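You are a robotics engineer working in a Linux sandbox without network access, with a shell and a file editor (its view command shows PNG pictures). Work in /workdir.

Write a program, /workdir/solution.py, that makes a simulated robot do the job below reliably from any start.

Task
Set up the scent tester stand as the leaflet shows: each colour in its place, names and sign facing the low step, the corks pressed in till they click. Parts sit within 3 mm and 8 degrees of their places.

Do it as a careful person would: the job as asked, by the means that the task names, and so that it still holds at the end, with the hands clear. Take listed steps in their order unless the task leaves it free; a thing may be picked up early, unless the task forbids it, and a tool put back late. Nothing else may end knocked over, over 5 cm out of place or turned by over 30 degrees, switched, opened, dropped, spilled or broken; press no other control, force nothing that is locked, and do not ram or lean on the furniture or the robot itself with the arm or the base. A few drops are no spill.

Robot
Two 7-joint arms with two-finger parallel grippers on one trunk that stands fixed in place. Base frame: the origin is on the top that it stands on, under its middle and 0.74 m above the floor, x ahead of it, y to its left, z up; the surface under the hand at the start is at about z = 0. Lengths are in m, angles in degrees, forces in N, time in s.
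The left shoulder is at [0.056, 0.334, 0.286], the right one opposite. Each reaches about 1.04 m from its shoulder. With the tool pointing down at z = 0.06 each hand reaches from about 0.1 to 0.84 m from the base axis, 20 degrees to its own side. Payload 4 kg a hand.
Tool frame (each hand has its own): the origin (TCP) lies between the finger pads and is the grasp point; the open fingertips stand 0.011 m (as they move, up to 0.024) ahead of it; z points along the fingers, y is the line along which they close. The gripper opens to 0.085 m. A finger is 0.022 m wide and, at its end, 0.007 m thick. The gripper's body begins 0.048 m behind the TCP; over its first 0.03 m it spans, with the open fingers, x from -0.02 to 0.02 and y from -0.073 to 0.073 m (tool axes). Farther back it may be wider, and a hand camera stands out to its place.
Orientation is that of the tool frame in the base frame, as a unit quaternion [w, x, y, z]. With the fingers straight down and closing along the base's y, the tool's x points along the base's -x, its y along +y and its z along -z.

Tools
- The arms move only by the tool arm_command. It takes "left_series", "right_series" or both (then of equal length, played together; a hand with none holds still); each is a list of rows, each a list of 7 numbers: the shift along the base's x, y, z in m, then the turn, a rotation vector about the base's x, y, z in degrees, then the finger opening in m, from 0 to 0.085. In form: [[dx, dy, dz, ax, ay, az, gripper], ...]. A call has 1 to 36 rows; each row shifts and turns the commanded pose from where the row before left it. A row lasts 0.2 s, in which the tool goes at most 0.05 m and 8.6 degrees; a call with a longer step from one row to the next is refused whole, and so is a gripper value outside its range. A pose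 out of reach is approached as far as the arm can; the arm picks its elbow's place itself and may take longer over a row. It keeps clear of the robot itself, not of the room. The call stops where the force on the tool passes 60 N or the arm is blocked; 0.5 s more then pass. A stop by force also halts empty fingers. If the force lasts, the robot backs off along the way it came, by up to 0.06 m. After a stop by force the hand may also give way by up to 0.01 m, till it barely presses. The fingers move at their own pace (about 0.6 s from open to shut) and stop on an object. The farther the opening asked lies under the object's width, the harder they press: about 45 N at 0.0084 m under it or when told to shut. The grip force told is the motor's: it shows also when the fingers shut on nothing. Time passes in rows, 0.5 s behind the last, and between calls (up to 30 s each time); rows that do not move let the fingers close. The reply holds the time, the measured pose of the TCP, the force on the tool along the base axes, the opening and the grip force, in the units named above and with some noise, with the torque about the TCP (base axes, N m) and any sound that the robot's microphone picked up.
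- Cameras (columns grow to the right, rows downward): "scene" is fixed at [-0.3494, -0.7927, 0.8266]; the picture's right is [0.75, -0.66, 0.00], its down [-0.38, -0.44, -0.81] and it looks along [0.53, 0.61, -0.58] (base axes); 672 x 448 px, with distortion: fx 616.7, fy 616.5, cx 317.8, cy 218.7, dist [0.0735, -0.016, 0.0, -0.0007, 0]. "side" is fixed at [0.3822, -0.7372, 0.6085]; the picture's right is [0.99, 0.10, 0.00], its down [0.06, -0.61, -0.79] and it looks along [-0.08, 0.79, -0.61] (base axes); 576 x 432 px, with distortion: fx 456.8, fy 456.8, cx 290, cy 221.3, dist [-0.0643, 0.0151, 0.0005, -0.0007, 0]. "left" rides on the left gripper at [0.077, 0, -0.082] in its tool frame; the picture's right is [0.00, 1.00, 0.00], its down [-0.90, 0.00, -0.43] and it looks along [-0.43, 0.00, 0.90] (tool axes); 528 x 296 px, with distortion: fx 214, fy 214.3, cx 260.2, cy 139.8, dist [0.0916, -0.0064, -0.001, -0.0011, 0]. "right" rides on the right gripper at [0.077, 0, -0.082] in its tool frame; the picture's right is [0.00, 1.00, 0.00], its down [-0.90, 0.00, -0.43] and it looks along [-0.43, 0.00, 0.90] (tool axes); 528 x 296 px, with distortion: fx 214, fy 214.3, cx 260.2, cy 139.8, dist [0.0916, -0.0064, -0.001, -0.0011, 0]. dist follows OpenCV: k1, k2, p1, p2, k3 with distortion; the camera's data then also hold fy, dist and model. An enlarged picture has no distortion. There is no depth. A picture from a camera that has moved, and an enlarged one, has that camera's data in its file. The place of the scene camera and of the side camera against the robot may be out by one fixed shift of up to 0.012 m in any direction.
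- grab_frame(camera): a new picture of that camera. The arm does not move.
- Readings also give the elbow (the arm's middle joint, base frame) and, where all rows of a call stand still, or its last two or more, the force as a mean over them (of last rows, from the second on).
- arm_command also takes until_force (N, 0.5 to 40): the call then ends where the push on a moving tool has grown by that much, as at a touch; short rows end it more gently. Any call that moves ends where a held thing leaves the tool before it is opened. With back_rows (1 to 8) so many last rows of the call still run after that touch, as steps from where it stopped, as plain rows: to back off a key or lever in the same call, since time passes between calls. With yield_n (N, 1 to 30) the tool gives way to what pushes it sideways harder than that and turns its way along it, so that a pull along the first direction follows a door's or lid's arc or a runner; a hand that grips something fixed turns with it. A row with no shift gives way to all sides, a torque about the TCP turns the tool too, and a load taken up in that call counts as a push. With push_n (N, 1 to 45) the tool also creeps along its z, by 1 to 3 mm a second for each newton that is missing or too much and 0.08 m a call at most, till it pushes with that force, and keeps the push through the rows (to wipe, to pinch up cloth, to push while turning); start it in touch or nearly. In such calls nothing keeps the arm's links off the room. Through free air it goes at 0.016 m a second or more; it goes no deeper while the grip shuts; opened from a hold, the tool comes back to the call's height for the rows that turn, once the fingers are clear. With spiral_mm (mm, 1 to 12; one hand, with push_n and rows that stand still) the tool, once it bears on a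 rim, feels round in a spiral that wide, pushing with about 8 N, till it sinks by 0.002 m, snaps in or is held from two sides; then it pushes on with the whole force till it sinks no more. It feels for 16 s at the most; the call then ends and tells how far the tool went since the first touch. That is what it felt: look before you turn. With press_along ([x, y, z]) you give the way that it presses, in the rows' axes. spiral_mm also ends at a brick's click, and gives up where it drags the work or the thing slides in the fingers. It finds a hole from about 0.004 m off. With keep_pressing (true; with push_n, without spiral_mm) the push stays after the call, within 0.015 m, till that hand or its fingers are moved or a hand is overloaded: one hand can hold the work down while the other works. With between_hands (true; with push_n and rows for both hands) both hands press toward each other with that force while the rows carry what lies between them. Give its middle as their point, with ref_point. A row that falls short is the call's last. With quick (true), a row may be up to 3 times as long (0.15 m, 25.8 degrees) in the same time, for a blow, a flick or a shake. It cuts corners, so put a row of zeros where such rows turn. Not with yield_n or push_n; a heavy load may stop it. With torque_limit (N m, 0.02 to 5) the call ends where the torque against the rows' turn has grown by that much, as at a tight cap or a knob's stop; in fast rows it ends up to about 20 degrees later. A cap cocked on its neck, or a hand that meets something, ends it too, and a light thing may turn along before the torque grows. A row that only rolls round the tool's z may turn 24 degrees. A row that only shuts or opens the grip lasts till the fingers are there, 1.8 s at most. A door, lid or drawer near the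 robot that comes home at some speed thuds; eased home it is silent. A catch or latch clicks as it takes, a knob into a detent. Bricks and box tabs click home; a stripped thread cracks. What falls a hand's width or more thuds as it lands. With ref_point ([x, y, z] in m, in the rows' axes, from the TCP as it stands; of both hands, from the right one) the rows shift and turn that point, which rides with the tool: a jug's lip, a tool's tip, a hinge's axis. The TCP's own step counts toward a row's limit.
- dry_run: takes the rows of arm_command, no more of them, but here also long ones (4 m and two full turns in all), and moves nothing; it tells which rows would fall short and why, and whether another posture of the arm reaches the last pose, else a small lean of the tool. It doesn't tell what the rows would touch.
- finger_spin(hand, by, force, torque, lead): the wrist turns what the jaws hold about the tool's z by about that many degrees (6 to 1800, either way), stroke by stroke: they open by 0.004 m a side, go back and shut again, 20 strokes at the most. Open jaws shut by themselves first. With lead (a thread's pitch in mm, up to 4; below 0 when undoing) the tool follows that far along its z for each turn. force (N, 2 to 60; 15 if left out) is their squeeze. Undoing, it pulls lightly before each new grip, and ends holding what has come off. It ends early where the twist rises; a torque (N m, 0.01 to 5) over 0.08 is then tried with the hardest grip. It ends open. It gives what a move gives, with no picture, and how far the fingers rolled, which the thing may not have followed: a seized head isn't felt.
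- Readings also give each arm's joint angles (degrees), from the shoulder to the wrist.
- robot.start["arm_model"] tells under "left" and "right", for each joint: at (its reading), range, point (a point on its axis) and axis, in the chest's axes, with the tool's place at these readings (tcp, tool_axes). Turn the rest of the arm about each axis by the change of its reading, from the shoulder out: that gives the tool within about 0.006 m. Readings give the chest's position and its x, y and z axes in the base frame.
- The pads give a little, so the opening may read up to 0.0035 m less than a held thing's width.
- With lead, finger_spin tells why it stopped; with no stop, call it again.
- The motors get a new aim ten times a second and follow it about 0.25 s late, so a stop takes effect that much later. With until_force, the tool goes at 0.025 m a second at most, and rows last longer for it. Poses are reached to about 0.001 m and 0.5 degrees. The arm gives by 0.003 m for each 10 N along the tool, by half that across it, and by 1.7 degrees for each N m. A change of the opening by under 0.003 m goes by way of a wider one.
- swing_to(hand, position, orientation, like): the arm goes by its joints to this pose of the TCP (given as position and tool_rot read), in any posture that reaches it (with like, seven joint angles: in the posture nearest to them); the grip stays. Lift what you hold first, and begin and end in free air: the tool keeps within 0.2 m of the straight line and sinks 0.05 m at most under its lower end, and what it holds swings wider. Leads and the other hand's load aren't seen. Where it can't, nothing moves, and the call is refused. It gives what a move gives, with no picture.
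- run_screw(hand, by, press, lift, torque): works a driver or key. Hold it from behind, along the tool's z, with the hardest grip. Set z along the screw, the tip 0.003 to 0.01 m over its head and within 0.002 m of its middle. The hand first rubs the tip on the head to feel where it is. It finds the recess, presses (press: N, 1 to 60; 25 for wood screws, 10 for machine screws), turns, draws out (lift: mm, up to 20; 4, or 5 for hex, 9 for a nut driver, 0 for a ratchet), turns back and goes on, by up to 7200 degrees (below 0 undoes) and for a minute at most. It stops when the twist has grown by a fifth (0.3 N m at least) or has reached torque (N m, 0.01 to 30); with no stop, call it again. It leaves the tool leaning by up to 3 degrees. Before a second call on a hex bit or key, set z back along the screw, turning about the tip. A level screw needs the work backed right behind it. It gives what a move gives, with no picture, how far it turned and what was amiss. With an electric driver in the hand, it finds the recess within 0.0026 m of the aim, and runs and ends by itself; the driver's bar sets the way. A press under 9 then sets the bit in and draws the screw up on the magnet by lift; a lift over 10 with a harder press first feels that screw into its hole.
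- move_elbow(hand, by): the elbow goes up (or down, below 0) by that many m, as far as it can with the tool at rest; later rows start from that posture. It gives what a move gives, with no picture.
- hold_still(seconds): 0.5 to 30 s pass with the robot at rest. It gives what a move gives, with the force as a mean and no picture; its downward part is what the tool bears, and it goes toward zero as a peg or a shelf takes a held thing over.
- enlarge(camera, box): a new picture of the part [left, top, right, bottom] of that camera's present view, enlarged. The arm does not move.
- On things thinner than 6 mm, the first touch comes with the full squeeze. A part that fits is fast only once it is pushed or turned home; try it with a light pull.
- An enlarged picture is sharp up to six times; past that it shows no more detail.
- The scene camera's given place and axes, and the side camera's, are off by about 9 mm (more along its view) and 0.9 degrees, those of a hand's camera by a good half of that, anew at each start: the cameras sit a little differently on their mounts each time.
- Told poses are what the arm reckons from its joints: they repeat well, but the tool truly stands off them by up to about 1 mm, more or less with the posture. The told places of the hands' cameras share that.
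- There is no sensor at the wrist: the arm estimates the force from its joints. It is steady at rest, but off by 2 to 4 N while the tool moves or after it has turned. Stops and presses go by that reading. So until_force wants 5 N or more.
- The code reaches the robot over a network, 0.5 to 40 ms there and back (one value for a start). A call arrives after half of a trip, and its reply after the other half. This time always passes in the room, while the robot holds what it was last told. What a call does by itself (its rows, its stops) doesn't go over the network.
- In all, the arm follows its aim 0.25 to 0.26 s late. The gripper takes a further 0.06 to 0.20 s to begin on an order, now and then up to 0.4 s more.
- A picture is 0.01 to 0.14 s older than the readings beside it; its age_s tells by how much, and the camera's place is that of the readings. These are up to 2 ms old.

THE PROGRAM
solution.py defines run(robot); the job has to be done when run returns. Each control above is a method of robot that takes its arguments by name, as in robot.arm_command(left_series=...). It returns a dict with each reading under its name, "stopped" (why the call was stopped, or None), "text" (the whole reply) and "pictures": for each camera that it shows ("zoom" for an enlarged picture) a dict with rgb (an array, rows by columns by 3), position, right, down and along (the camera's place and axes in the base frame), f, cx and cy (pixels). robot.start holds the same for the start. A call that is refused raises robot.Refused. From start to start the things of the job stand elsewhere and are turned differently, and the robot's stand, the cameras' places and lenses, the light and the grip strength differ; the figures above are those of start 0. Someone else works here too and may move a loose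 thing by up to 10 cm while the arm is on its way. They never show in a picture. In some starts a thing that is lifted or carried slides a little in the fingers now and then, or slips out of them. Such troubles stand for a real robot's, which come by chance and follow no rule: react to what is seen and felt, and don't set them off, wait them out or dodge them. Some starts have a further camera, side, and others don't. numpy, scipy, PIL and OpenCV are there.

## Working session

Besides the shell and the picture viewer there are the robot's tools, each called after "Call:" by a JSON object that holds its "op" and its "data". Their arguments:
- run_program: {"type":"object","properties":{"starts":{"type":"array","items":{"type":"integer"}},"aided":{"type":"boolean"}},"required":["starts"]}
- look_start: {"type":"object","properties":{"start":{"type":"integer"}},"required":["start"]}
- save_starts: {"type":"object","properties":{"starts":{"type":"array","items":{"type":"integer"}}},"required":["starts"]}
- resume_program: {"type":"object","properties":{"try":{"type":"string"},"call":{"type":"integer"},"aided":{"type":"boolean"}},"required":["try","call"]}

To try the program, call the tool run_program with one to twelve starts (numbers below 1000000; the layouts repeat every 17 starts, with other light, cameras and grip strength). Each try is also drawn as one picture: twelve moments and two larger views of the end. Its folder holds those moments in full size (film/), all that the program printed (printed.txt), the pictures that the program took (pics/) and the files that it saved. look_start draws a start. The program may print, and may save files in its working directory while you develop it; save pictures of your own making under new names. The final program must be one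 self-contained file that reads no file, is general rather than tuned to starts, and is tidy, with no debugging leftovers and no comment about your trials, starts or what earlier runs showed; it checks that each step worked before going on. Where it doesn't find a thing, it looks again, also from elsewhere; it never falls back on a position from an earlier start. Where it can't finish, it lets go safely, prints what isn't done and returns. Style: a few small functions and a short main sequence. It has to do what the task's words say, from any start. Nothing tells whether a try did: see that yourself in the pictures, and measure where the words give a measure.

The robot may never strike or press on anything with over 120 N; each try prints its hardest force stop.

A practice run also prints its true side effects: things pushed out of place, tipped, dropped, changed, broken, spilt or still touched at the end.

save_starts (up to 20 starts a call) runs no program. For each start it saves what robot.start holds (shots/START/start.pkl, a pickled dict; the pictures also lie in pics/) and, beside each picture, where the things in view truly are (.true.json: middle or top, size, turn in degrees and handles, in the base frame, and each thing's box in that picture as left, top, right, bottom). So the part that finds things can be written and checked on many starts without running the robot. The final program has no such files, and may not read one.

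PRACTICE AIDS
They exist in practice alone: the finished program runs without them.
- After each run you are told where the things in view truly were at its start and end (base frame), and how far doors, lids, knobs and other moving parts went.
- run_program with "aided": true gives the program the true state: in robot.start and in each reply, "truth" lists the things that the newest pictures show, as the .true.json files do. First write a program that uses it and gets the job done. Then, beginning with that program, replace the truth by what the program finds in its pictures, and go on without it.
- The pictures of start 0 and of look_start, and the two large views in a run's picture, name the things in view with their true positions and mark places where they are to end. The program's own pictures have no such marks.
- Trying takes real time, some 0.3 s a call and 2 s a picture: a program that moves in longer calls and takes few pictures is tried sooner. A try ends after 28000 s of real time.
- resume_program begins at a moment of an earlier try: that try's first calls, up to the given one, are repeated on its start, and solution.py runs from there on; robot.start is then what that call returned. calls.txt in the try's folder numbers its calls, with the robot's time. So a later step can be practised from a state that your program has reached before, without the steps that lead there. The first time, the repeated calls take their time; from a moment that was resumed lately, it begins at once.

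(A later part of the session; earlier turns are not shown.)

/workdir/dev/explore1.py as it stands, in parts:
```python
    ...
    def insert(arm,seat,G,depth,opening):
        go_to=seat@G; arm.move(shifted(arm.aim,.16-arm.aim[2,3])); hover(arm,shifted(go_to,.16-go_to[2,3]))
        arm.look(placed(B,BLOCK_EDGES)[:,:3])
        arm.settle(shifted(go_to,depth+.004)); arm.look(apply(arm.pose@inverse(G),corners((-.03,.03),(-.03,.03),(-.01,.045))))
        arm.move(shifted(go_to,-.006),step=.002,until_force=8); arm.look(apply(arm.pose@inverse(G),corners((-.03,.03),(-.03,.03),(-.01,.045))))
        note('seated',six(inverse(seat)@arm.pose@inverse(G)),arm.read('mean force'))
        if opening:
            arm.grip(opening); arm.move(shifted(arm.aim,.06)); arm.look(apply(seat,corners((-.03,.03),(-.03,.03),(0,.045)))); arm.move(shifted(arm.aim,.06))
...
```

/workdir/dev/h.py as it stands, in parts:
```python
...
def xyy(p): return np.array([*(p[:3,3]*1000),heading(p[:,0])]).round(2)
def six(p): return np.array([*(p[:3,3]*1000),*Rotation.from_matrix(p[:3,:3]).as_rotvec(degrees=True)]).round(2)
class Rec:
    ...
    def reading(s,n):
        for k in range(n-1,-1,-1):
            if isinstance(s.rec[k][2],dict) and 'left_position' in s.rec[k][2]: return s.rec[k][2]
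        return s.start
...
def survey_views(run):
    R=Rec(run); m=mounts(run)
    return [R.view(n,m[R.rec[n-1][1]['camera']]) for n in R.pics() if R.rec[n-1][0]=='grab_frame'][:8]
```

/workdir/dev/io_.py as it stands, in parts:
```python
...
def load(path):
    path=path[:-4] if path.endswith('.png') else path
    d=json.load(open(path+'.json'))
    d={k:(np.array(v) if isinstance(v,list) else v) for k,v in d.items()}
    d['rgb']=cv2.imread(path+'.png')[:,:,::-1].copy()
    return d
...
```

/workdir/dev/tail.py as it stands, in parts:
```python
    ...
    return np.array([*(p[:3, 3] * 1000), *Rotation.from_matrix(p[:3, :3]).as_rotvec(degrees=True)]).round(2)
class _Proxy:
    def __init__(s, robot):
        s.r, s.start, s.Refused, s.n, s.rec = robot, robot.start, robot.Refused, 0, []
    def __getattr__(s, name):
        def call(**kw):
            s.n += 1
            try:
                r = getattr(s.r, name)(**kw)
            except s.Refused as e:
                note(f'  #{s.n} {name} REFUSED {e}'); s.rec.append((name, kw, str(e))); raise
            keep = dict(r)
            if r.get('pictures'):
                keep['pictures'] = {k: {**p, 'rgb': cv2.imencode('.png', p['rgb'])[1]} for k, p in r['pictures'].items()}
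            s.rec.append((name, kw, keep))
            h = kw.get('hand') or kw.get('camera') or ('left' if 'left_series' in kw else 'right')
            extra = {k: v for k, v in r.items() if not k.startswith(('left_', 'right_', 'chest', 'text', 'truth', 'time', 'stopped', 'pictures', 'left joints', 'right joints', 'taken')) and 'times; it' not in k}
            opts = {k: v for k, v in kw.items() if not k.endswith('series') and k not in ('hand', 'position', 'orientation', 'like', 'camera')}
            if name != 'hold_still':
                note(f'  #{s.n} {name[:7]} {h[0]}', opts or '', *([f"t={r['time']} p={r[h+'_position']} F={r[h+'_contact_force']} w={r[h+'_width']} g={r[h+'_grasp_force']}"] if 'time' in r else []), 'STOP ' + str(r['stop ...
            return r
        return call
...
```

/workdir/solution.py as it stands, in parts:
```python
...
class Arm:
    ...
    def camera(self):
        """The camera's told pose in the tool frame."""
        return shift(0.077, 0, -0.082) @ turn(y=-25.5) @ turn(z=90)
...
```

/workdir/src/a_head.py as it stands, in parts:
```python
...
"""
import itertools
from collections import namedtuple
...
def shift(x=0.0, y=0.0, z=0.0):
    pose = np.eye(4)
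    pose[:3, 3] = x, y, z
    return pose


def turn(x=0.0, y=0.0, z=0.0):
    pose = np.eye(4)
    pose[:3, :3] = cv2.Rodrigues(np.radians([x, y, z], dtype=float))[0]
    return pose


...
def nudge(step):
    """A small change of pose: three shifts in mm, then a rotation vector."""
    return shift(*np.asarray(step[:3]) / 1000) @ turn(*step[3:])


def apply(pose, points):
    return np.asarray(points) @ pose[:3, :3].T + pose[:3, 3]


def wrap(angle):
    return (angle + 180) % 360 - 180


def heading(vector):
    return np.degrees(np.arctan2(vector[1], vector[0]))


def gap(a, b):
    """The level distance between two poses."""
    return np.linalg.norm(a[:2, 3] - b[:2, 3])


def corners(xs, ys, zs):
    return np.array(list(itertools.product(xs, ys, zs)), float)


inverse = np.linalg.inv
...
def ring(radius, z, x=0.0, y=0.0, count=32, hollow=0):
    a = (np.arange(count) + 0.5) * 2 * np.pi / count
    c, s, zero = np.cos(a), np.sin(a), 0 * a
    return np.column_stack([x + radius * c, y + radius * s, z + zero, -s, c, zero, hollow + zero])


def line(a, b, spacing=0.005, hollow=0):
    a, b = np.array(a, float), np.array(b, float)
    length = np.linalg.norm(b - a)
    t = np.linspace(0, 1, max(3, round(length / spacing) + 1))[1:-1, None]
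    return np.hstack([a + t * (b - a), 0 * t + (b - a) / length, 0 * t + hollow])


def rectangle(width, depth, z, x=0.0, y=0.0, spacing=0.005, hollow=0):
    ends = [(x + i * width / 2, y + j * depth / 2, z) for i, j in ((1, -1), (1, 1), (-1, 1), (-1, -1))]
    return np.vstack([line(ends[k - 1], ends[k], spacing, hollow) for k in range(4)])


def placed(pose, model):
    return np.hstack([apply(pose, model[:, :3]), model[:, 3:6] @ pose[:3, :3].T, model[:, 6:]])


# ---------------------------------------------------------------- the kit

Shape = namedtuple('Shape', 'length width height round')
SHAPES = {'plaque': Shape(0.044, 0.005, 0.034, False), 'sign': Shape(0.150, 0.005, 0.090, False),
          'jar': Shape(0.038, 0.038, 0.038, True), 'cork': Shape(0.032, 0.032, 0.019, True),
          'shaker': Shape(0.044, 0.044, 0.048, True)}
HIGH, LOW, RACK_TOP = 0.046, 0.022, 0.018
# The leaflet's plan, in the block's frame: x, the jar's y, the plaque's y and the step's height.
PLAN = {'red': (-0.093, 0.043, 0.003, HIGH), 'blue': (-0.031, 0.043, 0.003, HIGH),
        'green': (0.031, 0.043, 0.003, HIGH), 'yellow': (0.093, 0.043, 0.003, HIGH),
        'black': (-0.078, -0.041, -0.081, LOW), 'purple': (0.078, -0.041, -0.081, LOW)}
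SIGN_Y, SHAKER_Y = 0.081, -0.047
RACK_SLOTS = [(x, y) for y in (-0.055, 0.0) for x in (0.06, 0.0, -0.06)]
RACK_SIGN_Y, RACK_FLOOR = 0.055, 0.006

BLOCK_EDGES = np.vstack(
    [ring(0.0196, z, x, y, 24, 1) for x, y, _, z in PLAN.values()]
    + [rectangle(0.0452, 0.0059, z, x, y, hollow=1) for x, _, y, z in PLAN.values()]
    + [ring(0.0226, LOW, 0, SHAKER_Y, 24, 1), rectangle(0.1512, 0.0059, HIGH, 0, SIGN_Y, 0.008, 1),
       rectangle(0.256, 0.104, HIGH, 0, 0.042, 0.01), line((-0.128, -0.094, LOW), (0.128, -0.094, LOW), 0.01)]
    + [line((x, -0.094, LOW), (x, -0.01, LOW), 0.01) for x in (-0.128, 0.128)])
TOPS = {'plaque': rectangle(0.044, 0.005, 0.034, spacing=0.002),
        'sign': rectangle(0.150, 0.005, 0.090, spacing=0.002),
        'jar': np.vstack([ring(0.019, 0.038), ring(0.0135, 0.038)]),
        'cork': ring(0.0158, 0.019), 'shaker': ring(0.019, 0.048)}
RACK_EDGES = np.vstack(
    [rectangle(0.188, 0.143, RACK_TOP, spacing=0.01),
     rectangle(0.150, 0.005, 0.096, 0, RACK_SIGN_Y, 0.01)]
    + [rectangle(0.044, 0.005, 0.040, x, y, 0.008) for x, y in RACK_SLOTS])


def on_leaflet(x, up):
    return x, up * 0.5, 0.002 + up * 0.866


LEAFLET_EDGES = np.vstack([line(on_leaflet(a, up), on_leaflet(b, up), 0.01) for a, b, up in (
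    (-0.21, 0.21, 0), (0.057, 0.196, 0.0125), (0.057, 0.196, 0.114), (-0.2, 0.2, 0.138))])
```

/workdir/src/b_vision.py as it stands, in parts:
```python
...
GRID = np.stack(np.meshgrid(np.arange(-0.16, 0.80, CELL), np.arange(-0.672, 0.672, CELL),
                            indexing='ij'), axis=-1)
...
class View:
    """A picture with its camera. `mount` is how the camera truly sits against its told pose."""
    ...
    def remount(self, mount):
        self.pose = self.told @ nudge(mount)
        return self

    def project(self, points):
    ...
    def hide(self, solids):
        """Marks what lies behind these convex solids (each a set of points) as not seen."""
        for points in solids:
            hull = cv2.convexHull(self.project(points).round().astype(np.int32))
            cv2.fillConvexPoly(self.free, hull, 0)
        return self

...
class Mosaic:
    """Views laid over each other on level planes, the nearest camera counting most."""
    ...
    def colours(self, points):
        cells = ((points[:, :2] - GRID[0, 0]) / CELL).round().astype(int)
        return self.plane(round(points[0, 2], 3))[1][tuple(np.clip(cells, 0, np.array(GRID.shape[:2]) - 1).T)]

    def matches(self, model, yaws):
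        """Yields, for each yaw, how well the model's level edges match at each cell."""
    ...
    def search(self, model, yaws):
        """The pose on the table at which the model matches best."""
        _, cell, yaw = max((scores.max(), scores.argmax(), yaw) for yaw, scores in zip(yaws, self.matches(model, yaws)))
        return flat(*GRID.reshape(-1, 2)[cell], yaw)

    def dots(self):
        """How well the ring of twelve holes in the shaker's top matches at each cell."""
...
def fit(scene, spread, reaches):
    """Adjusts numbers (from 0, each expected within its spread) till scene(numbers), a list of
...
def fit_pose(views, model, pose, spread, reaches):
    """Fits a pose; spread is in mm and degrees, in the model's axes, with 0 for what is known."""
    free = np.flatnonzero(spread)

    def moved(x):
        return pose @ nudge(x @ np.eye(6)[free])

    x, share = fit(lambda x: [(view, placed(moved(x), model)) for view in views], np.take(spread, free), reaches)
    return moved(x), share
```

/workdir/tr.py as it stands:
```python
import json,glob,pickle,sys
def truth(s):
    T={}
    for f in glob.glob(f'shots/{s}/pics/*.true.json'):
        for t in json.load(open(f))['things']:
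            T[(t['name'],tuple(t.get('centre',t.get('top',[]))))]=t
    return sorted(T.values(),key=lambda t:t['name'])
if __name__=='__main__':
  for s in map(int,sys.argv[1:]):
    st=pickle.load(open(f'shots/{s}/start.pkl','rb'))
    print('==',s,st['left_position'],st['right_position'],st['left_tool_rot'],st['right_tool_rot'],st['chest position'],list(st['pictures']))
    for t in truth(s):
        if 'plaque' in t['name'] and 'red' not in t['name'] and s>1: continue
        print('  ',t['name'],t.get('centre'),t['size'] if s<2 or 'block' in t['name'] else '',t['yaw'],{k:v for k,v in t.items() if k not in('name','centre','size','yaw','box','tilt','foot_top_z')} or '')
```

View /tmp/m.png

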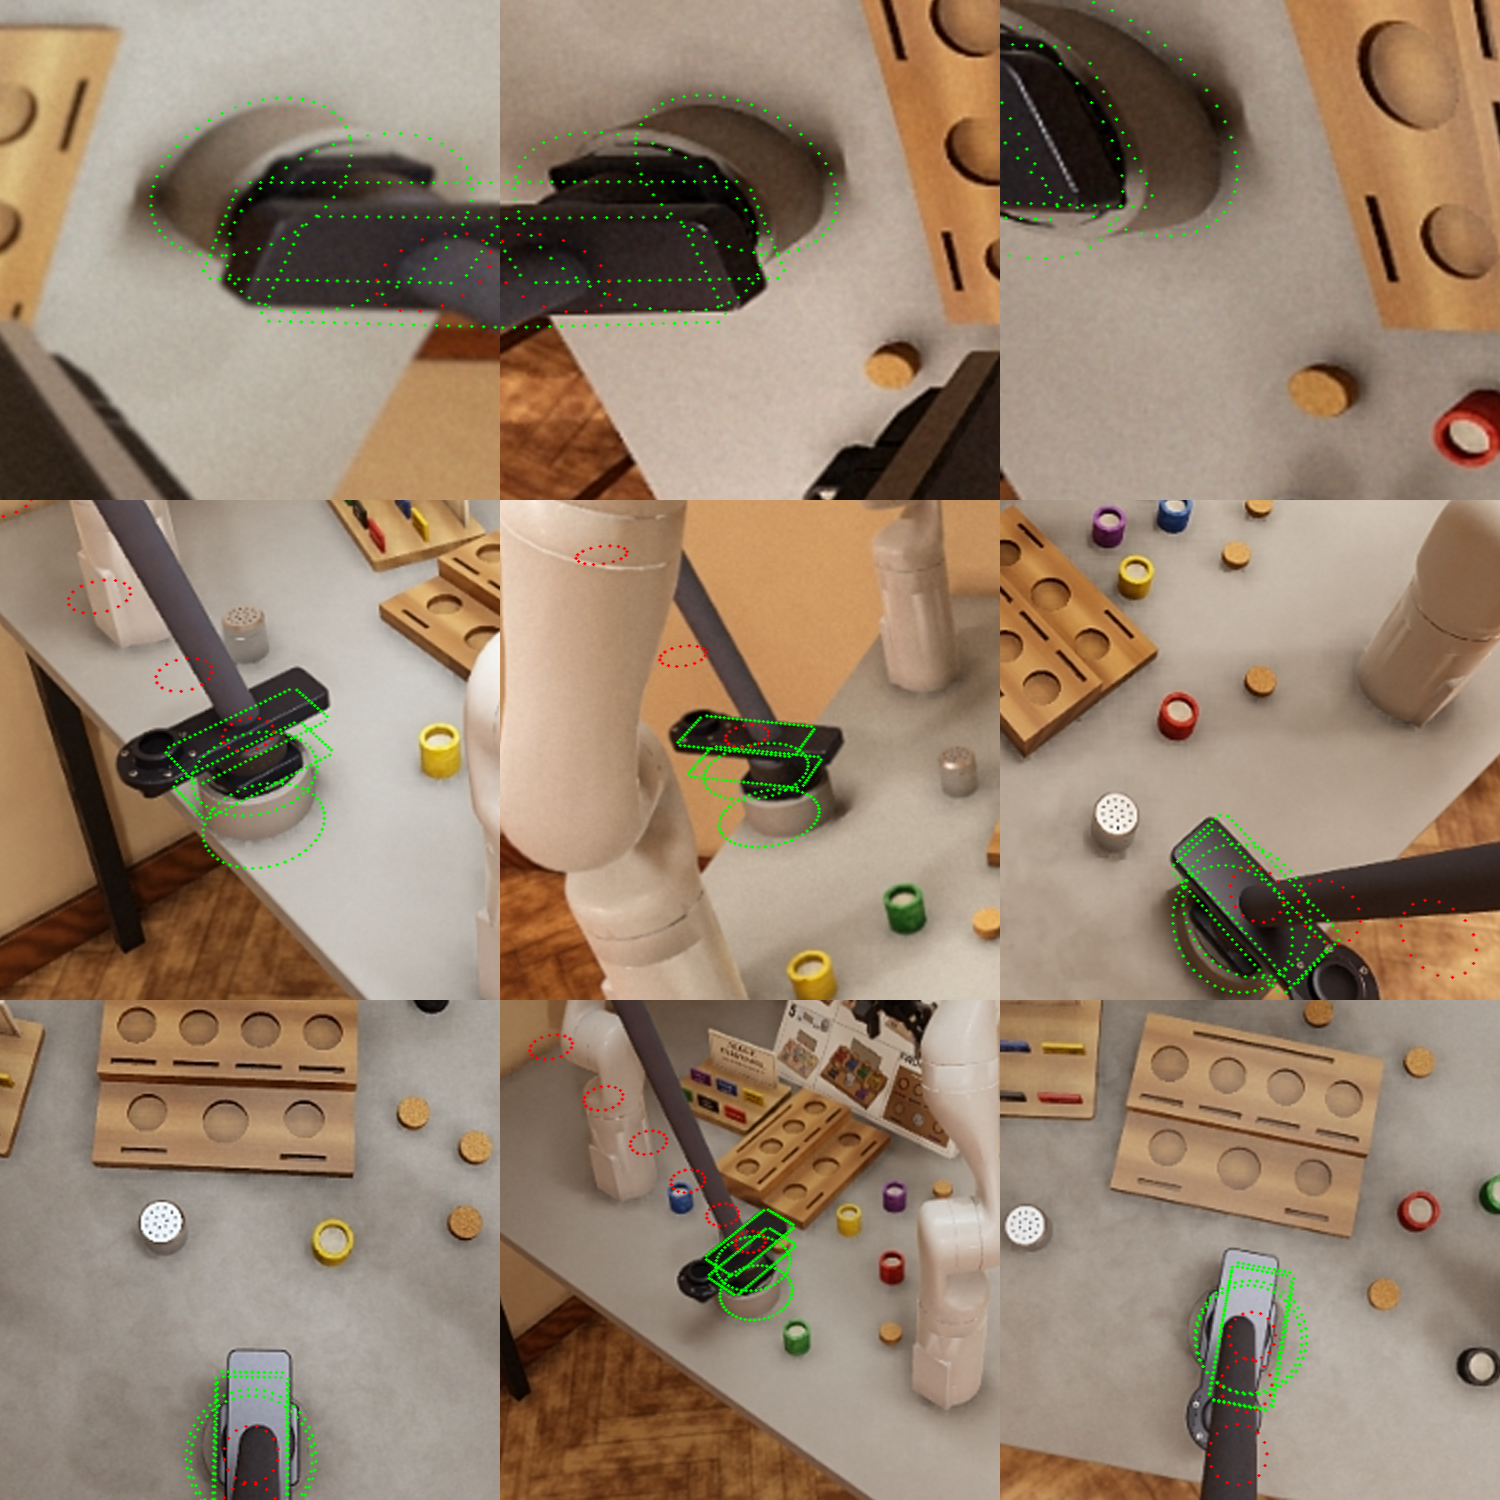

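```bash
cd /workdir && python3 - <<'E'
s=open('src/a_head.py').read()
a=s.index("# ---------------------------------------------------------------- the kit")
s=s[:a]+'''# ---------------------------------------------------------------- the kit

Shape = namedtuple('Shape', 'length width height round')
Solid = namedtuple('Solid', 'pose shape')
Part = namedtuple('Part', 'kind colour pose')
SHAPES = {'plaque': Shape(0.044, 0.005, 0.034, False), 'sign': Shape(0.150, 0.005, 0.090, False),
          'jar': Shape(0.038, 0.038, 0.038, True), 'cork': Shape(0.032, 0.032, 0.019, True),
          'shaker': Shape(0.044, 0.044, 0.048, True)}
# Radius and height of a round part's edges: the wall's upper end, its lower end, those on the top.
RINGS = {'jar': [(0.019, 0.0378), (0.0188, 0.0012), (0.0133, 0.038)],
         'cork': [(0.0159, 0.0188), (0.0158, 0.0074)],
         'shaker': [(0.022, 0.0442), (0.022, 0.0006), (0.019, 0.048)]}
GRIP_DEPTH = {'plaque': 0.012, 'sign': 0.026, 'jar': 0.02, 'cork': 0.0095, 'shaker': 0.022}
HUES = {'red': 4, 'cork': 37, 'yellow': 57, 'green': 120, 'blue': 223, 'purple': 280}
HIGH, LOW, HOLE, PLUG = 0.046, 0.022, 0.010, 0.007
# The leaflet's plan, in the block's frame: x, the jar's y, the plaque's y and the step's height.
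PLAN = {'red': (-0.093, 0.043, 0.003, HIGH), 'blue': (-0.031, 0.043, 0.003, HIGH),
        'green': (0.031, 0.043, 0.003, HIGH), 'yellow': (0.093, 0.043, 0.003, HIGH),
        'black': (-0.078, -0.041, -0.081, LOW), 'purple': (0.078, -0.041, -0.081, LOW)}
SIGN_Y, SHAKER_Y = 0.081, -0.047
SEATS = {('sign', None): shift(0, SIGN_Y, HIGH - HOLE), ('shaker', None): shift(0, SHAKER_Y, LOW - HOLE)}
for _colour, (_x, _jar_y, _plaque_y, _z) in PLAN.items():
    SEATS['plaque', _colour] = shift(_x, _plaque_y, _z - HOLE)
    SEATS['jar', _colour] = shift(_x, _jar_y, _z - HOLE)
    SEATS['cork', _colour] = shift(_x, _jar_y, _z - HOLE + SHAPES['jar'].height - PLUG)
RACK_SLOTS = [shift(x, y, 0.006) for y in (-0.055, 0.0) for x in (0.06, 0.0, -0.06)]
RACK_SIGN = shift(0, 0.055, 0.006)

BLOCK_SOLIDS = [Solid(shift(), Shape(0.256, 0.188, LOW, False)), Solid(shift(y=0.042), Shape(0.256, 0.104, HIGH, False))]
RACK_SOLIDS = [Solid(shift(), Shape(0.188, 0.143, 0.018, False))]
LEAFLET_SOLIDS = [Solid(turn(x=-30) @ shift(y=0.085), Shape(0.42, 0.17, 0.3, False))]
# What stands round the leaflet: the next kit's leaflet, the wall behind and the wall on the left.
ROOM_SOLIDS = [Solid(shift(0.76) @ LEAFLET_SOLIDS[0].pose, LEAFLET_SOLIDS[0].shape),
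               Solid(shift(y=0.285), Shape(2, 0.2, 1, False)), Solid(shift(-0.69), Shape(0.2, 2, 1, False))]

BLOCK_EDGES = np.vstack(
    [ring(0.0196, z, x, y, 24, 1) for x, y, _, z in PLAN.values()]
    + [rectangle(0.0452, 0.0059, z, x, y, hollow=1) for x, _, y, z in PLAN.values()]
    + [ring(0.0226, LOW, 0, SHAKER_Y, 24, 1), rectangle(0.1512, 0.0059, HIGH, 0, SIGN_Y, 0.008, 1),
       rectangle(0.256, 0.104, HIGH, 0, 0.042, 0.01), line((-0.128, -0.094, LOW), (0.128, -0.094, LOW), 0.01)]
    + [line((x, -0.094, LOW), (x, -0.01, LOW), 0.01) for x in (-0.128, 0.128)])
RACK_EDGES = np.vstack(
    [rectangle(0.188, 0.143, 0.018, spacing=0.01), placed(RACK_SIGN, rectangle(0.15, 0.005, 0.09, spacing=0.01))]
    + [placed(slot, rectangle(0.044, 0.005, 0.034, spacing=0.008)) for slot in RACK_SLOTS])
LEAFLET_LINES = placed(shift(z=0.002) @ turn(x=-30), np.vstack([line((a, 0, z), (b, 0, z), 0.01) for a, b, z in (
    (-0.21, 0.21, 0), (0.057, 0.196, 0.0125), (0.057, 0.196, 0.114), (-0.2, 0.2, 0.138))]))
LEAFLET_EDGES = np.vstack([LEAFLET_LINES] + [line((x, 0, 0.002), (x, 0.15, 0.262), 0.01) for x in (-0.21, 0.21)])


def outline(kind, eye):
    """A part's edges that show from the eye, all in the part's frame."""
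    length, width, height, is_round = SHAPES[kind]
    if not is_round:
        ends = corners((-length / 2, length / 2), (-width / 2, width / 2), (0, height))
        facing = (eye - ends) * (ends - (0, 0, height / 2)) > 0
        return np.vstack([line(ends[i], ends[i + bit], 0.0015 if bit != 2 else 0.0006)
                          for axis, bit in enumerate((4, 2, 1)) for i in range(8)
                          if not i & bit and np.delete(facing[i], axis).any()])
    (radius, top), (_, bottom) = RINGS[kind][:2]
    upper, lower, *on_top = (ring(r, z, count=48) for r, z in RINGS[kind])
    near = (eye[:2] - upper[:, :2]) @ eye[:2] < eye[:2] @ eye[:2] - radius ** 2
    edges = [upper[near | (eye[2] > top)], lower[near | (eye[2] < bottom)]] + on_top * int(eye[2] > top)
    if np.hypot(*eye[:2]) > radius:
        for side in (1, -1):
            touch = turn(z=heading(eye) + side * np.degrees(np.arccos(radius / np.hypot(*eye[:2]))))
            edges.append(placed(touch, line((radius, 0, bottom), (radius, 0, top), 0.0025)))
    return np.vstack(edges)


def hull(solid):
    """Points that span a solid."""
    length, width, height, is_round = solid.shape
    plan = ring(length / 2, 0, count=12)[:, :3] if is_round else corners((-length / 2, length / 2), (-width / 2, width / 2), (0,))
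    return apply(solid.pose, np.vstack([plan, plan + (0, 0, height)]))


def solid_of(part):
    return Solid(part.pose, SHAPES[part.kind])
'''
open('src/a_head.py','w').write(s)

s=open('src/b_vision.py').read()
s=s.replace('''    return moved(x), share''','''    return moved(x), share


def fit_part(view, part, spread, reaches=(12, 8, 4, 2, 2), sunk=-1):
    """Fits a part's pose, turning it about its middle; its edges below the height `sunk` are hidden."""
    middle = shift(z=SHAPES[part.kind].height / 2)
    model = outline(part.kind, (inverse(part.pose) @ view.pose)[:3, 3])
    model = placed(inverse(middle), model[model[:, 2] > sunk])
    pose, share = fit_pose([view], model, part.pose @ middle, spread, reaches)
    return pose @ inverse(middle), share


def colour_distances(samples):
    """How far the samples' colour, with the table's as white, is from each named one."""
    hue, saturation, value = cv2.cvtColor(np.median(samples, axis=0)[None, None], cv2.COLOR_RGB2HSV)[0, 0]
    distances = {name: abs(wrap(hue - own)) / 60 + 4 * max(0, 0.3 - saturation) for name, own in HUES.items()}
    return {**distances, 'black': 2 * saturation + max(0, 2 * value - 1), 'white': 2 * saturation + max(0, 2 - 2 * value)}


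def colour_of(samples):
    distances = colour_distances(samples)
    return min(distances, key=distances.get)


def peaks(scores, least):
    cells = np.argwhere((scores == ndimage.maximum_filter(scores, 11)) & (scores > least))
    return sorted(((scores[i, j], *GRID[i, j]) for i, j in cells), reverse=True)


def find_standing(mosaic):
    """The jars, corks and shaker that stand on the table, the clearest first."""
    def colour(kind, x, y, radius):
        return colour_of(mosaic.colours(ring(radius, SHAPES[kind].height, x, y)))

    def tops(kind, radii, least):
        model = np.vstack([ring(radius, SHAPES[kind].height) for radius in radii])
        return peaks(next(mosaic.matches(model, [0])), least)

    found = [Part('jar', rim, shift(x, y)) for _, x, y in tops('jar', (0.019, 0.0135), 0.68)
             if (rim := colour('jar', x, y, 0.016)) in PLAN and colour('jar', x, y, 0.004) in ('white', 'cork')]
    found += [Part('cork', None, shift(x, y)) for _, x, y in tops('cork', (0.0158,), 0.7)
              if colour('cork', x, y, 0.011) == colour('cork', x, y, 0.004) == 'cork']
    found += [Part('shaker', None, shift(x, y)) for _, x, y in peaks(mosaic.dots(), 0.55)]
    return [part for k, part in enumerate(found) if all(gap(part.pose, other.pose) > 0.025 for other in found[:k])]


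def find_plates(mosaic, rack):
    """The sign, and the plaques told apart by their colours, in the full rack."""
    top = line((-0.02, 0, 0.032), (0.02, 0, 0.032), 0.002)[:, :3]
    distances = [colour_distances(mosaic.colours(apply(rack @ slot, top))) for slot in RACK_SLOTS]
    slots = linear_sum_assignment([[row[colour] for row in distances] for colour in PLAN])[1]
    return [Part('sign', None, rack @ RACK_SIGN)] + [
        Part('plaque', colour, rack @ RACK_SLOTS[slot]) for colour, slot in zip(PLAN, slots)]''')
open('src/b_vision.py','w').write(s)
E
cat > src/c_arm.py <<'E'

# ---------------------------------------------------------------- the arms

UPPER_ARM, FOREARM, WRIST = 0.4208, 0.3144, 0.3095
SIDES = {'left': 1, 'right': -1}
JOINT_LOW = np.array([-175, -126, -175, 2, -175, -117, -175])
JOINT_HIGH = np.array([175, 126, 175, 145, 175, 117, 175])
PARKED = np.array([0, -15, 0, 60, 0, 85, 0])
DOWN = turn(x=180)
CAMERA = shift(0.077, 0, -0.082) @ turn(y=-25.5) @ turn(z=90)
TABLE = Solid(shift(z=-0.1), Shape(3, 3, 0.1, False))
# The arms' feet and the post between them, each with some room round it.
ROBOT_SOLIDS = [Solid(shift(0.06, 0.33 * side), Shape(0.116, 0.116, 0.36, True)) for side in SIDES.values()] + [
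    Solid(shift(), Shape(0.116, 0.116, 0.09, True)), Solid(shift(-0.018, 0, 0.07), Shape(0.21, 0.07, 0.05, False)),
    Solid(shift(z=0.1) @ turn(y=-15), Shape(0.064, 0.064, 0.8, True))]


class Trouble(Exception):
    """A step did not work."""


def fingertip(opening):
    """How far the fingertips stand ahead of the TCP."""
    return np.sqrt(0.057 ** 2 - (opening / 2 - 0.006) ** 2) - 0.0328


def finger_solids(opening):
    inner, tip, solids = opening / 2, fingertip(opening), []
    for side in (1, -1):
        def level(half_x, near, far, z):
            return corners((-half_x, half_x), (side * near, side * far), (z,))
        joint = level(0.019, inner, inner + 0.031, tip - 0.047)
        solids += [np.vstack([level(0.011, inner, inner + 0.007, tip), level(0.011, inner, inner + 0.007, tip - 0.006)]),
                   np.vstack([level(0.011, inner, inner + 0.013, tip - 0.006), level(0.011, inner, inner + 0.013, tip - 0.047)]),
                   np.vstack([joint, level(0.019, 0.005, 0.062 + 0.18 * opening, -0.062 - 0.3 * opening)])]
    return solids


def skin(solids):
    """Points spread over solids, each given as two rectangles of four corners."""
    blends = [np.kron([1 - t, t], np.kron([1 - a, a], [1 - b, b]))
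              for t in np.linspace(0, 1, 7) for a in (0, 0.5, 1) for b in (0, 0.5, 1)]
    return np.vstack([np.array(blends) @ solid for solid in solids])


HAND_BODY = np.vstack(
    [skin([corners((-0.055, 0.055), (-0.02, 0.02), (-0.079, -0.117)), corners((0.055, 0.1), (-0.02, 0.02), (-0.078, -0.115)),
           corners((0.04, 0.083), (-0.047, 0.047), (-0.133, -0.175))])]
    + [ring(0.04 if z > -0.13 else 0.048 if z > -0.25 else 0.06, z, count=12)[:, :3]
       for z in np.arange(-0.085, -0.38, -0.03)])


def hand_points(opening):
    return np.vstack([skin(finger_solids(opening)), HAND_BODY])


def clearance(points, solids):
    """The least distance from the points to boxes and cylinders, up to 0.03; below 0 inside one."""
    least, middle = 0.03, points.mean(axis=0)
    span = np.linalg.norm(points - middle, axis=1).max()
    for pose, shape in solids:
        if np.linalg.norm(pose[:3, 3] - middle) > span + least + sum(shape[:3]):
            continue
        x, y, z = ((points - pose[:3, 3]) @ pose[:3, :3]).T
        sides = [np.hypot(x, y) - shape.length / 2] if shape.round else [
            np.abs(x) - shape.length / 2, np.abs(y) - shape.width / 2]
        out = np.array(sides + [np.abs(z - shape.height / 2) - shape.height / 2])
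        least = min(least, (np.linalg.norm(np.maximum(out, 0), axis=0) + np.minimum(out.max(axis=0), 0)).min())
    return least


def euler_zyz(pose, near):
    """Angles about z, y and z that give the pose's turn, the first within 90 of `near`."""
    first, second = heading(pose[:, 2]), np.degrees(np.arccos(np.clip(pose[2, 2], -1, 1)))
    if abs(wrap(first - near)) > 90:
        first, second = wrap(first + 180), -second
    return [first, second, heading((turn(y=-second) @ turn(z=-first) @ pose)[:, 0])]


def raised(pose, dz):
    return shift(z=dz) @ pose


def upright(x, y, z, yaw):
    return shift(x, y, z) @ turn(z=yaw) @ DOWN


class Arm:
    """One arm with its gripper and camera. `aim` is the pose that it was last sent to."""

    def __init__(self, robot, name):
        self.robot, self.name, self.side = robot, name, SIDES[name]
        self.shoulder = shift(0.06, 0.33 * self.side, 0.2858)
        self.ready = upright(0.35, 0.3 * self.side, 0.34, 0)
        self.signs = np.array([-self.side, 1, self.side, 1, self.side, 1, self.side])
        self.mount, self.opening, self.reading, self.heard = np.zeros(6), 0.085, robot.start, []
        self.aim = self.pose

    def call(self, control, **arguments):
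        """Works a control of the robot; returns why it was stopped, or None."""
        try:
            self.reading = getattr(self.robot, control)(**arguments)
        except self.robot.Refused as refusal:
            raise Trouble(f'{control} was refused: {refusal}') from refusal
        self.heard += re.findall(r'snap|pop', str(self.reading.get('heard')))
        return self.reading['stopped']

    def read(self, what):
        return np.array(self.reading[f'{self.name}_{what}'])

    @property
    def pose(self):
        pose = shift(*self.read('position'))
        pose[:3, :3] = Rotation.from_quat(self.read('tool_rot'), scalar_first=True).as_matrix()
        return pose

    def pose_at(self, joints):
        q = joints * self.signs
        return (self.shoulder @ turn(z=q[0]) @ turn(y=q[1]) @ turn(z=q[2]) @ shift(z=UPPER_ARM) @ turn(y=q[3])
                @ shift(z=FOREARM) @ turn(z=q[4]) @ turn(y=q[5]) @ turn(z=q[6] + 180) @ shift(z=WRIST))

    def joints_at(self, pose):
        """Elbow-up joint angles for the pose, or None if one would be at its limit."""
        wrist = apply(pose, (0, 0, -WRIST)) - self.shoulder[:3, 3]
        far = np.linalg.norm(wrist)
        if not 0.2 < far < UPPER_ARM + FOREARM - 0.01:
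            return None
        bend, rise, slope = np.degrees(np.arccos([
            (far ** 2 - UPPER_ARM ** 2 - FOREARM ** 2) / (2 * UPPER_ARM * FOREARM),
            (far ** 2 + UPPER_ARM ** 2 - FOREARM ** 2) / (2 * UPPER_ARM * far), wrist[2] / far]))
        hand = (turn(z=heading(wrist)) @ turn(y=slope - rise + bend)).T @ pose @ turn(z=180)
        joints = np.array([heading(wrist), slope - rise, 0, bend] + euler_zyz(hand, 0)) * self.signs
        return joints if np.all((joints > JOINT_LOW + 4) & (joints < JOINT_HIGH - 4)) else None

    def swing(self, joints):
        pose = self.pose_at(joints)
        quaternion = Rotation.from_matrix(pose[:3, :3]).as_quat(scalar_first=True)
        stopped = self.call('swing_to', hand=self.name, position=pose[:3, 3].tolist(),
                            orientation=quaternion.tolist(), like=joints.tolist())
        self.aim = self.pose if stopped else pose
        if stopped:
            raise Trouble(stopped)

    def play(self, rows, **options):
        return self.call('arm_command', **{f'{self.name}_series': [[*row, self.opening] for row in rows]}, **options)

    def move(self, pose, step=0.015, **options):
        """Goes straight toward the pose; returns why it was stopped, or None."""
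        way = pose[:3, 3] - self.aim[:3, 3]
        twist = Rotation.from_matrix(pose[:3, :3] @ self.aim[:3, :3].T).as_rotvec(degrees=True)
        count = int(np.clip(np.ceil(max(np.linalg.norm(way) / step, np.linalg.norm(twist) / 5)), 1, 36))
        stopped = self.play([(np.append(way, twist) / count).tolist()] * count, **options)
        short = (pose[:3, 3] - self.pose[:3, 3]) @ way / (way @ way + 1e-12) if stopped else 0
        self.aim = shift(*-short * way) @ pose
        if gap(self.aim, self.pose) > 0.003 or abs(self.aim[2, 3] - self.pose[2, 3]) > 0.003:
            self.aim = self.pose
            return stopped or 'the arm fell short'
        return stopped

    def go(self, pose, step=0.015, **options):
        """Goes straight to the pose, through what should be free air."""
        if stopped := self.move(pose, step, **options):
            raise Trouble(stopped)

    def grip(self, opening):
        self.opening = float(opening)
        self.play([[0] * 6])

    def look(self, points=None):
        """A picture with the arm at rest: the whole one, or enlarged round the points."""
        self.call('hold_still', seconds=0.5)
        if points is None:
            picture = self.robot.grab_frame(camera=self.name)['pictures'][self.name]
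        else:
            whole = View(self.robot.start['pictures'][self.name])
            whole.pose = self.pose @ CAMERA @ nudge(self.mount)
            pixels, size = whole.project(points), np.array(whole.free.shape[::-1])
            low, high = np.clip([pixels.min(axis=0) - 8, pixels.max(axis=0) + 8], 0, size)
            half = size / 2 * np.clip(((high - low) / size).max(), 1 / 4, 0.95)
            middle = np.clip((low + high) / 2, half, size - half)
            frame = np.round([*(middle - half), *(middle + half)]).astype(int).tolist()
            picture = self.robot.enlarge(camera=self.name, box=frame)['pictures']['zoom']
        fingers = finger_solids(float(self.read('width')))
        return View(picture, self.mount).hide([apply(self.pose, solid) for solid in fingers])
E
sed -i 's/^import itertools$/import itertools\nimport re/' src/a_head.py
cat > src/d_bench.py <<'E'

# ---------------------------------------------------------------- the bench

CRUISE = 0.125
Plan = namedtuple('Plan', 'cost arm grip pick')


def opening_for(kind):
    return SHAPES[kind].width + (0.011 if SHAPES[kind].round else 0.007)


def grip_on(kind, yaw, lean):
    """The tool's pose in the frame of a part that it holds by the top."""
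    shape = SHAPES[kind]
    depth = GRIP_DEPTH[kind] - 0.011 * abs(np.sin(np.radians(lean)))
    return shift(z=shape.height - depth) @ turn(z=yaw) @ DOWN @ turn(y=lean) @ shift(z=-fingertip(shape.width))


def carried(base, solids):
    return [Solid(base @ pose, shape) for pose, shape in solids if base is not None] if base is not None else []


class Bench:
    """What is known of the table and all on it, and the ways of the arms over it."""

    def __init__(self, robot):
        self.arms = [Arm(robot, name) for name in SIDES]
        self.arm = self.block = self.rack = self.leaflet = self.held = None
        self.loose, self.seated, self.barred = [], [], []

    def fixtures(self):
        return (ROBOT_SOLIDS + carried(self.block, BLOCK_SOLIDS) + carried(self.rack, RACK_SOLIDS)
                + carried(self.leaflet, LEAFLET_SOLIDS))

    def on_block(self):
        return [Part(kind, colour, self.block @ SEATS[kind, colour]) for kind, colour in self.seated]

    def solids(self, but=None):
        return ([TABLE] + self.fixtures() + carried(self.leaflet, ROOM_SOLIDS)
                + [solid_of(part) for part in self.loose + self.on_block() if part is not but])

    def body(self):
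        """Points of the working hand and of what it holds, in the tool's frame."""
        if self.held is None:
            return hand_points(self.arm.opening)
        return np.vstack([hand_points(SHAPES[self.held.kind].width), hull(solid_of(self.held))])

    def use(self, arm):
        """Parks the working arm, high and out of the way, and brings this one."""
        if arm is not self.arm:
            if self.arm is not None:
                self.travel(self.arm.ready)
                self.arm.swing(PARKED)
            self.arm = arm
            if arm is not None:
                arm.swing(arm.joints_at(arm.ready))

    def travel(self, goal):
        """Swings the working arm to the pose, by the simplest way that keeps clear of everything."""
        arm, body, solids = self.arm, self.body(), self.solids()
        start, end = arm.read('joint angles'), arm.joints_at(goal)
        if end is None:
            raise Trouble('a pose is out of reach')
        halfway, home = arm.pose_at((start + end) / 2), arm.joints_at(arm.ready)
        detours = [[], [raised(halfway, 0.07)], [raised(halfway, 0.15)], [raised(arm.aim, 0.12), raised(goal, 0.12)]]
        routes = [[start, *map(arm.joints_at, poses), end] for poses in detours]
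        routes += [[start, np.append(home[:6], start[6]), np.append(home[:6], end[6]), end]]
        routes += [[start, np.append(start[:6], end[6]), end], [start, np.append(end[:6], start[6]), end]]

        def between(route, step):
            return [q for a, b in itertools.pairwise(route)
                    for q in np.linspace(a, b, 2 + int(np.abs((b - a) / step).max()))[1:]]

        best = -1, None
        for route in routes:
            if best[0] < 0.012 and all(q is not None for q in route):
                steps = between(route, np.array([3, 3, 5, 3, 5, 5, 10]))
                room = min(clearance(apply(arm.pose_at(q), body), solids) for q in steps)
                best = (room, route) if room > best[0] + 0.002 else best
        note('  travel room', round(best[0], 4), len(best[1]))
        if best[0] < -0.008:
            raise Trouble('there is no free way')
        for joints in between(best[1], np.array([60, 60, 360, 360, 360, 360, 360])):
            arm.swing(joints)

    def rise(self):
        """Takes the working hand straight up, to where it can travel."""
        lift = CRUISE - apply(self.arm.aim, self.body())[:, 2].min()
        if lift > 0.001:
            self.arm.go(raised(self.arm.aim, lift))

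    def best_tool_pose(self, arm, part, grip, solids):
        """The cost and the pose of the tool that holds the part there with the most room round it."""
        hand = hand_points(opening_for(part.kind))
        best, roll = (np.inf, None), arm.read('joint angles')[6]
        for yaw in range(0, 360, 15) if SHAPES[part.kind].round else (0,):
            tool = part.pose @ turn(z=yaw) @ grip
            column = [raised(tool, dz) for dz in np.linspace(0, above(part, tool), 4)]
            joints = [arm.joints_at(pose) for pose in column[::3]]
            if any(q is None for q in joints) or any(
                    arm is other and np.abs(tool - pose).max() < 0.1 for other, pose in self.barred):
                continue
            room = min(clearance(apply(pose, hand), solids) for pose in column)
            cost = 1000 * max(0, 0.008 - room) + abs(joints[0][6] - roll) / 200 + max(0, abs(joints[0][6]) - 150) / 20
            if room > -0.004 and cost < best[0]:
                best = cost, tool
        return best

    def plan(self, part, seat):
        """The arm and the grip that suit both where the part is and its seat."""
        best, solids = Plan(np.inf, None, None, None), self.solids(but=part)
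        for lean in (0, 12, -12, 22, -22, 32, -32):
            for arm, yaw in itertools.product(self.arms, (0,) if SHAPES[part.kind].round else (0, 180)):
                cost, grip = abs(lean) / 5 + 2 * (arm is not self.arm), grip_on(part.kind, yaw, lean)
                if cost < best.cost:
                    pick_cost, pick = self.best_tool_pose(arm, part, grip, solids)
                    if cost + pick_cost < best.cost:
                        cost += pick_cost + self.best_tool_pose(arm, part._replace(pose=seat), grip, solids)[0]
                        best = Plan(cost, arm, grip, pick) if cost < best.cost else best
        if best.arm is None:
            raise Trouble(f'no hand can get at the {part.kind}')
        note('  plan', best.arm.name, round(best.cost, 1), 'grip', six(inverse(DOWN) @ best.grip), 'yaw', round(heading(best.pick[:, 0])))
        return best


def above(part, tool):
    """How far the tool must rise for it and the part that it holds to travel."""
    return max(0.06, CRUISE - part.pose[2, 3])
E
cat > src/e_job.py <<'E'

# ---------------------------------------------------------------- finding the parts


def around(pose, half, height):
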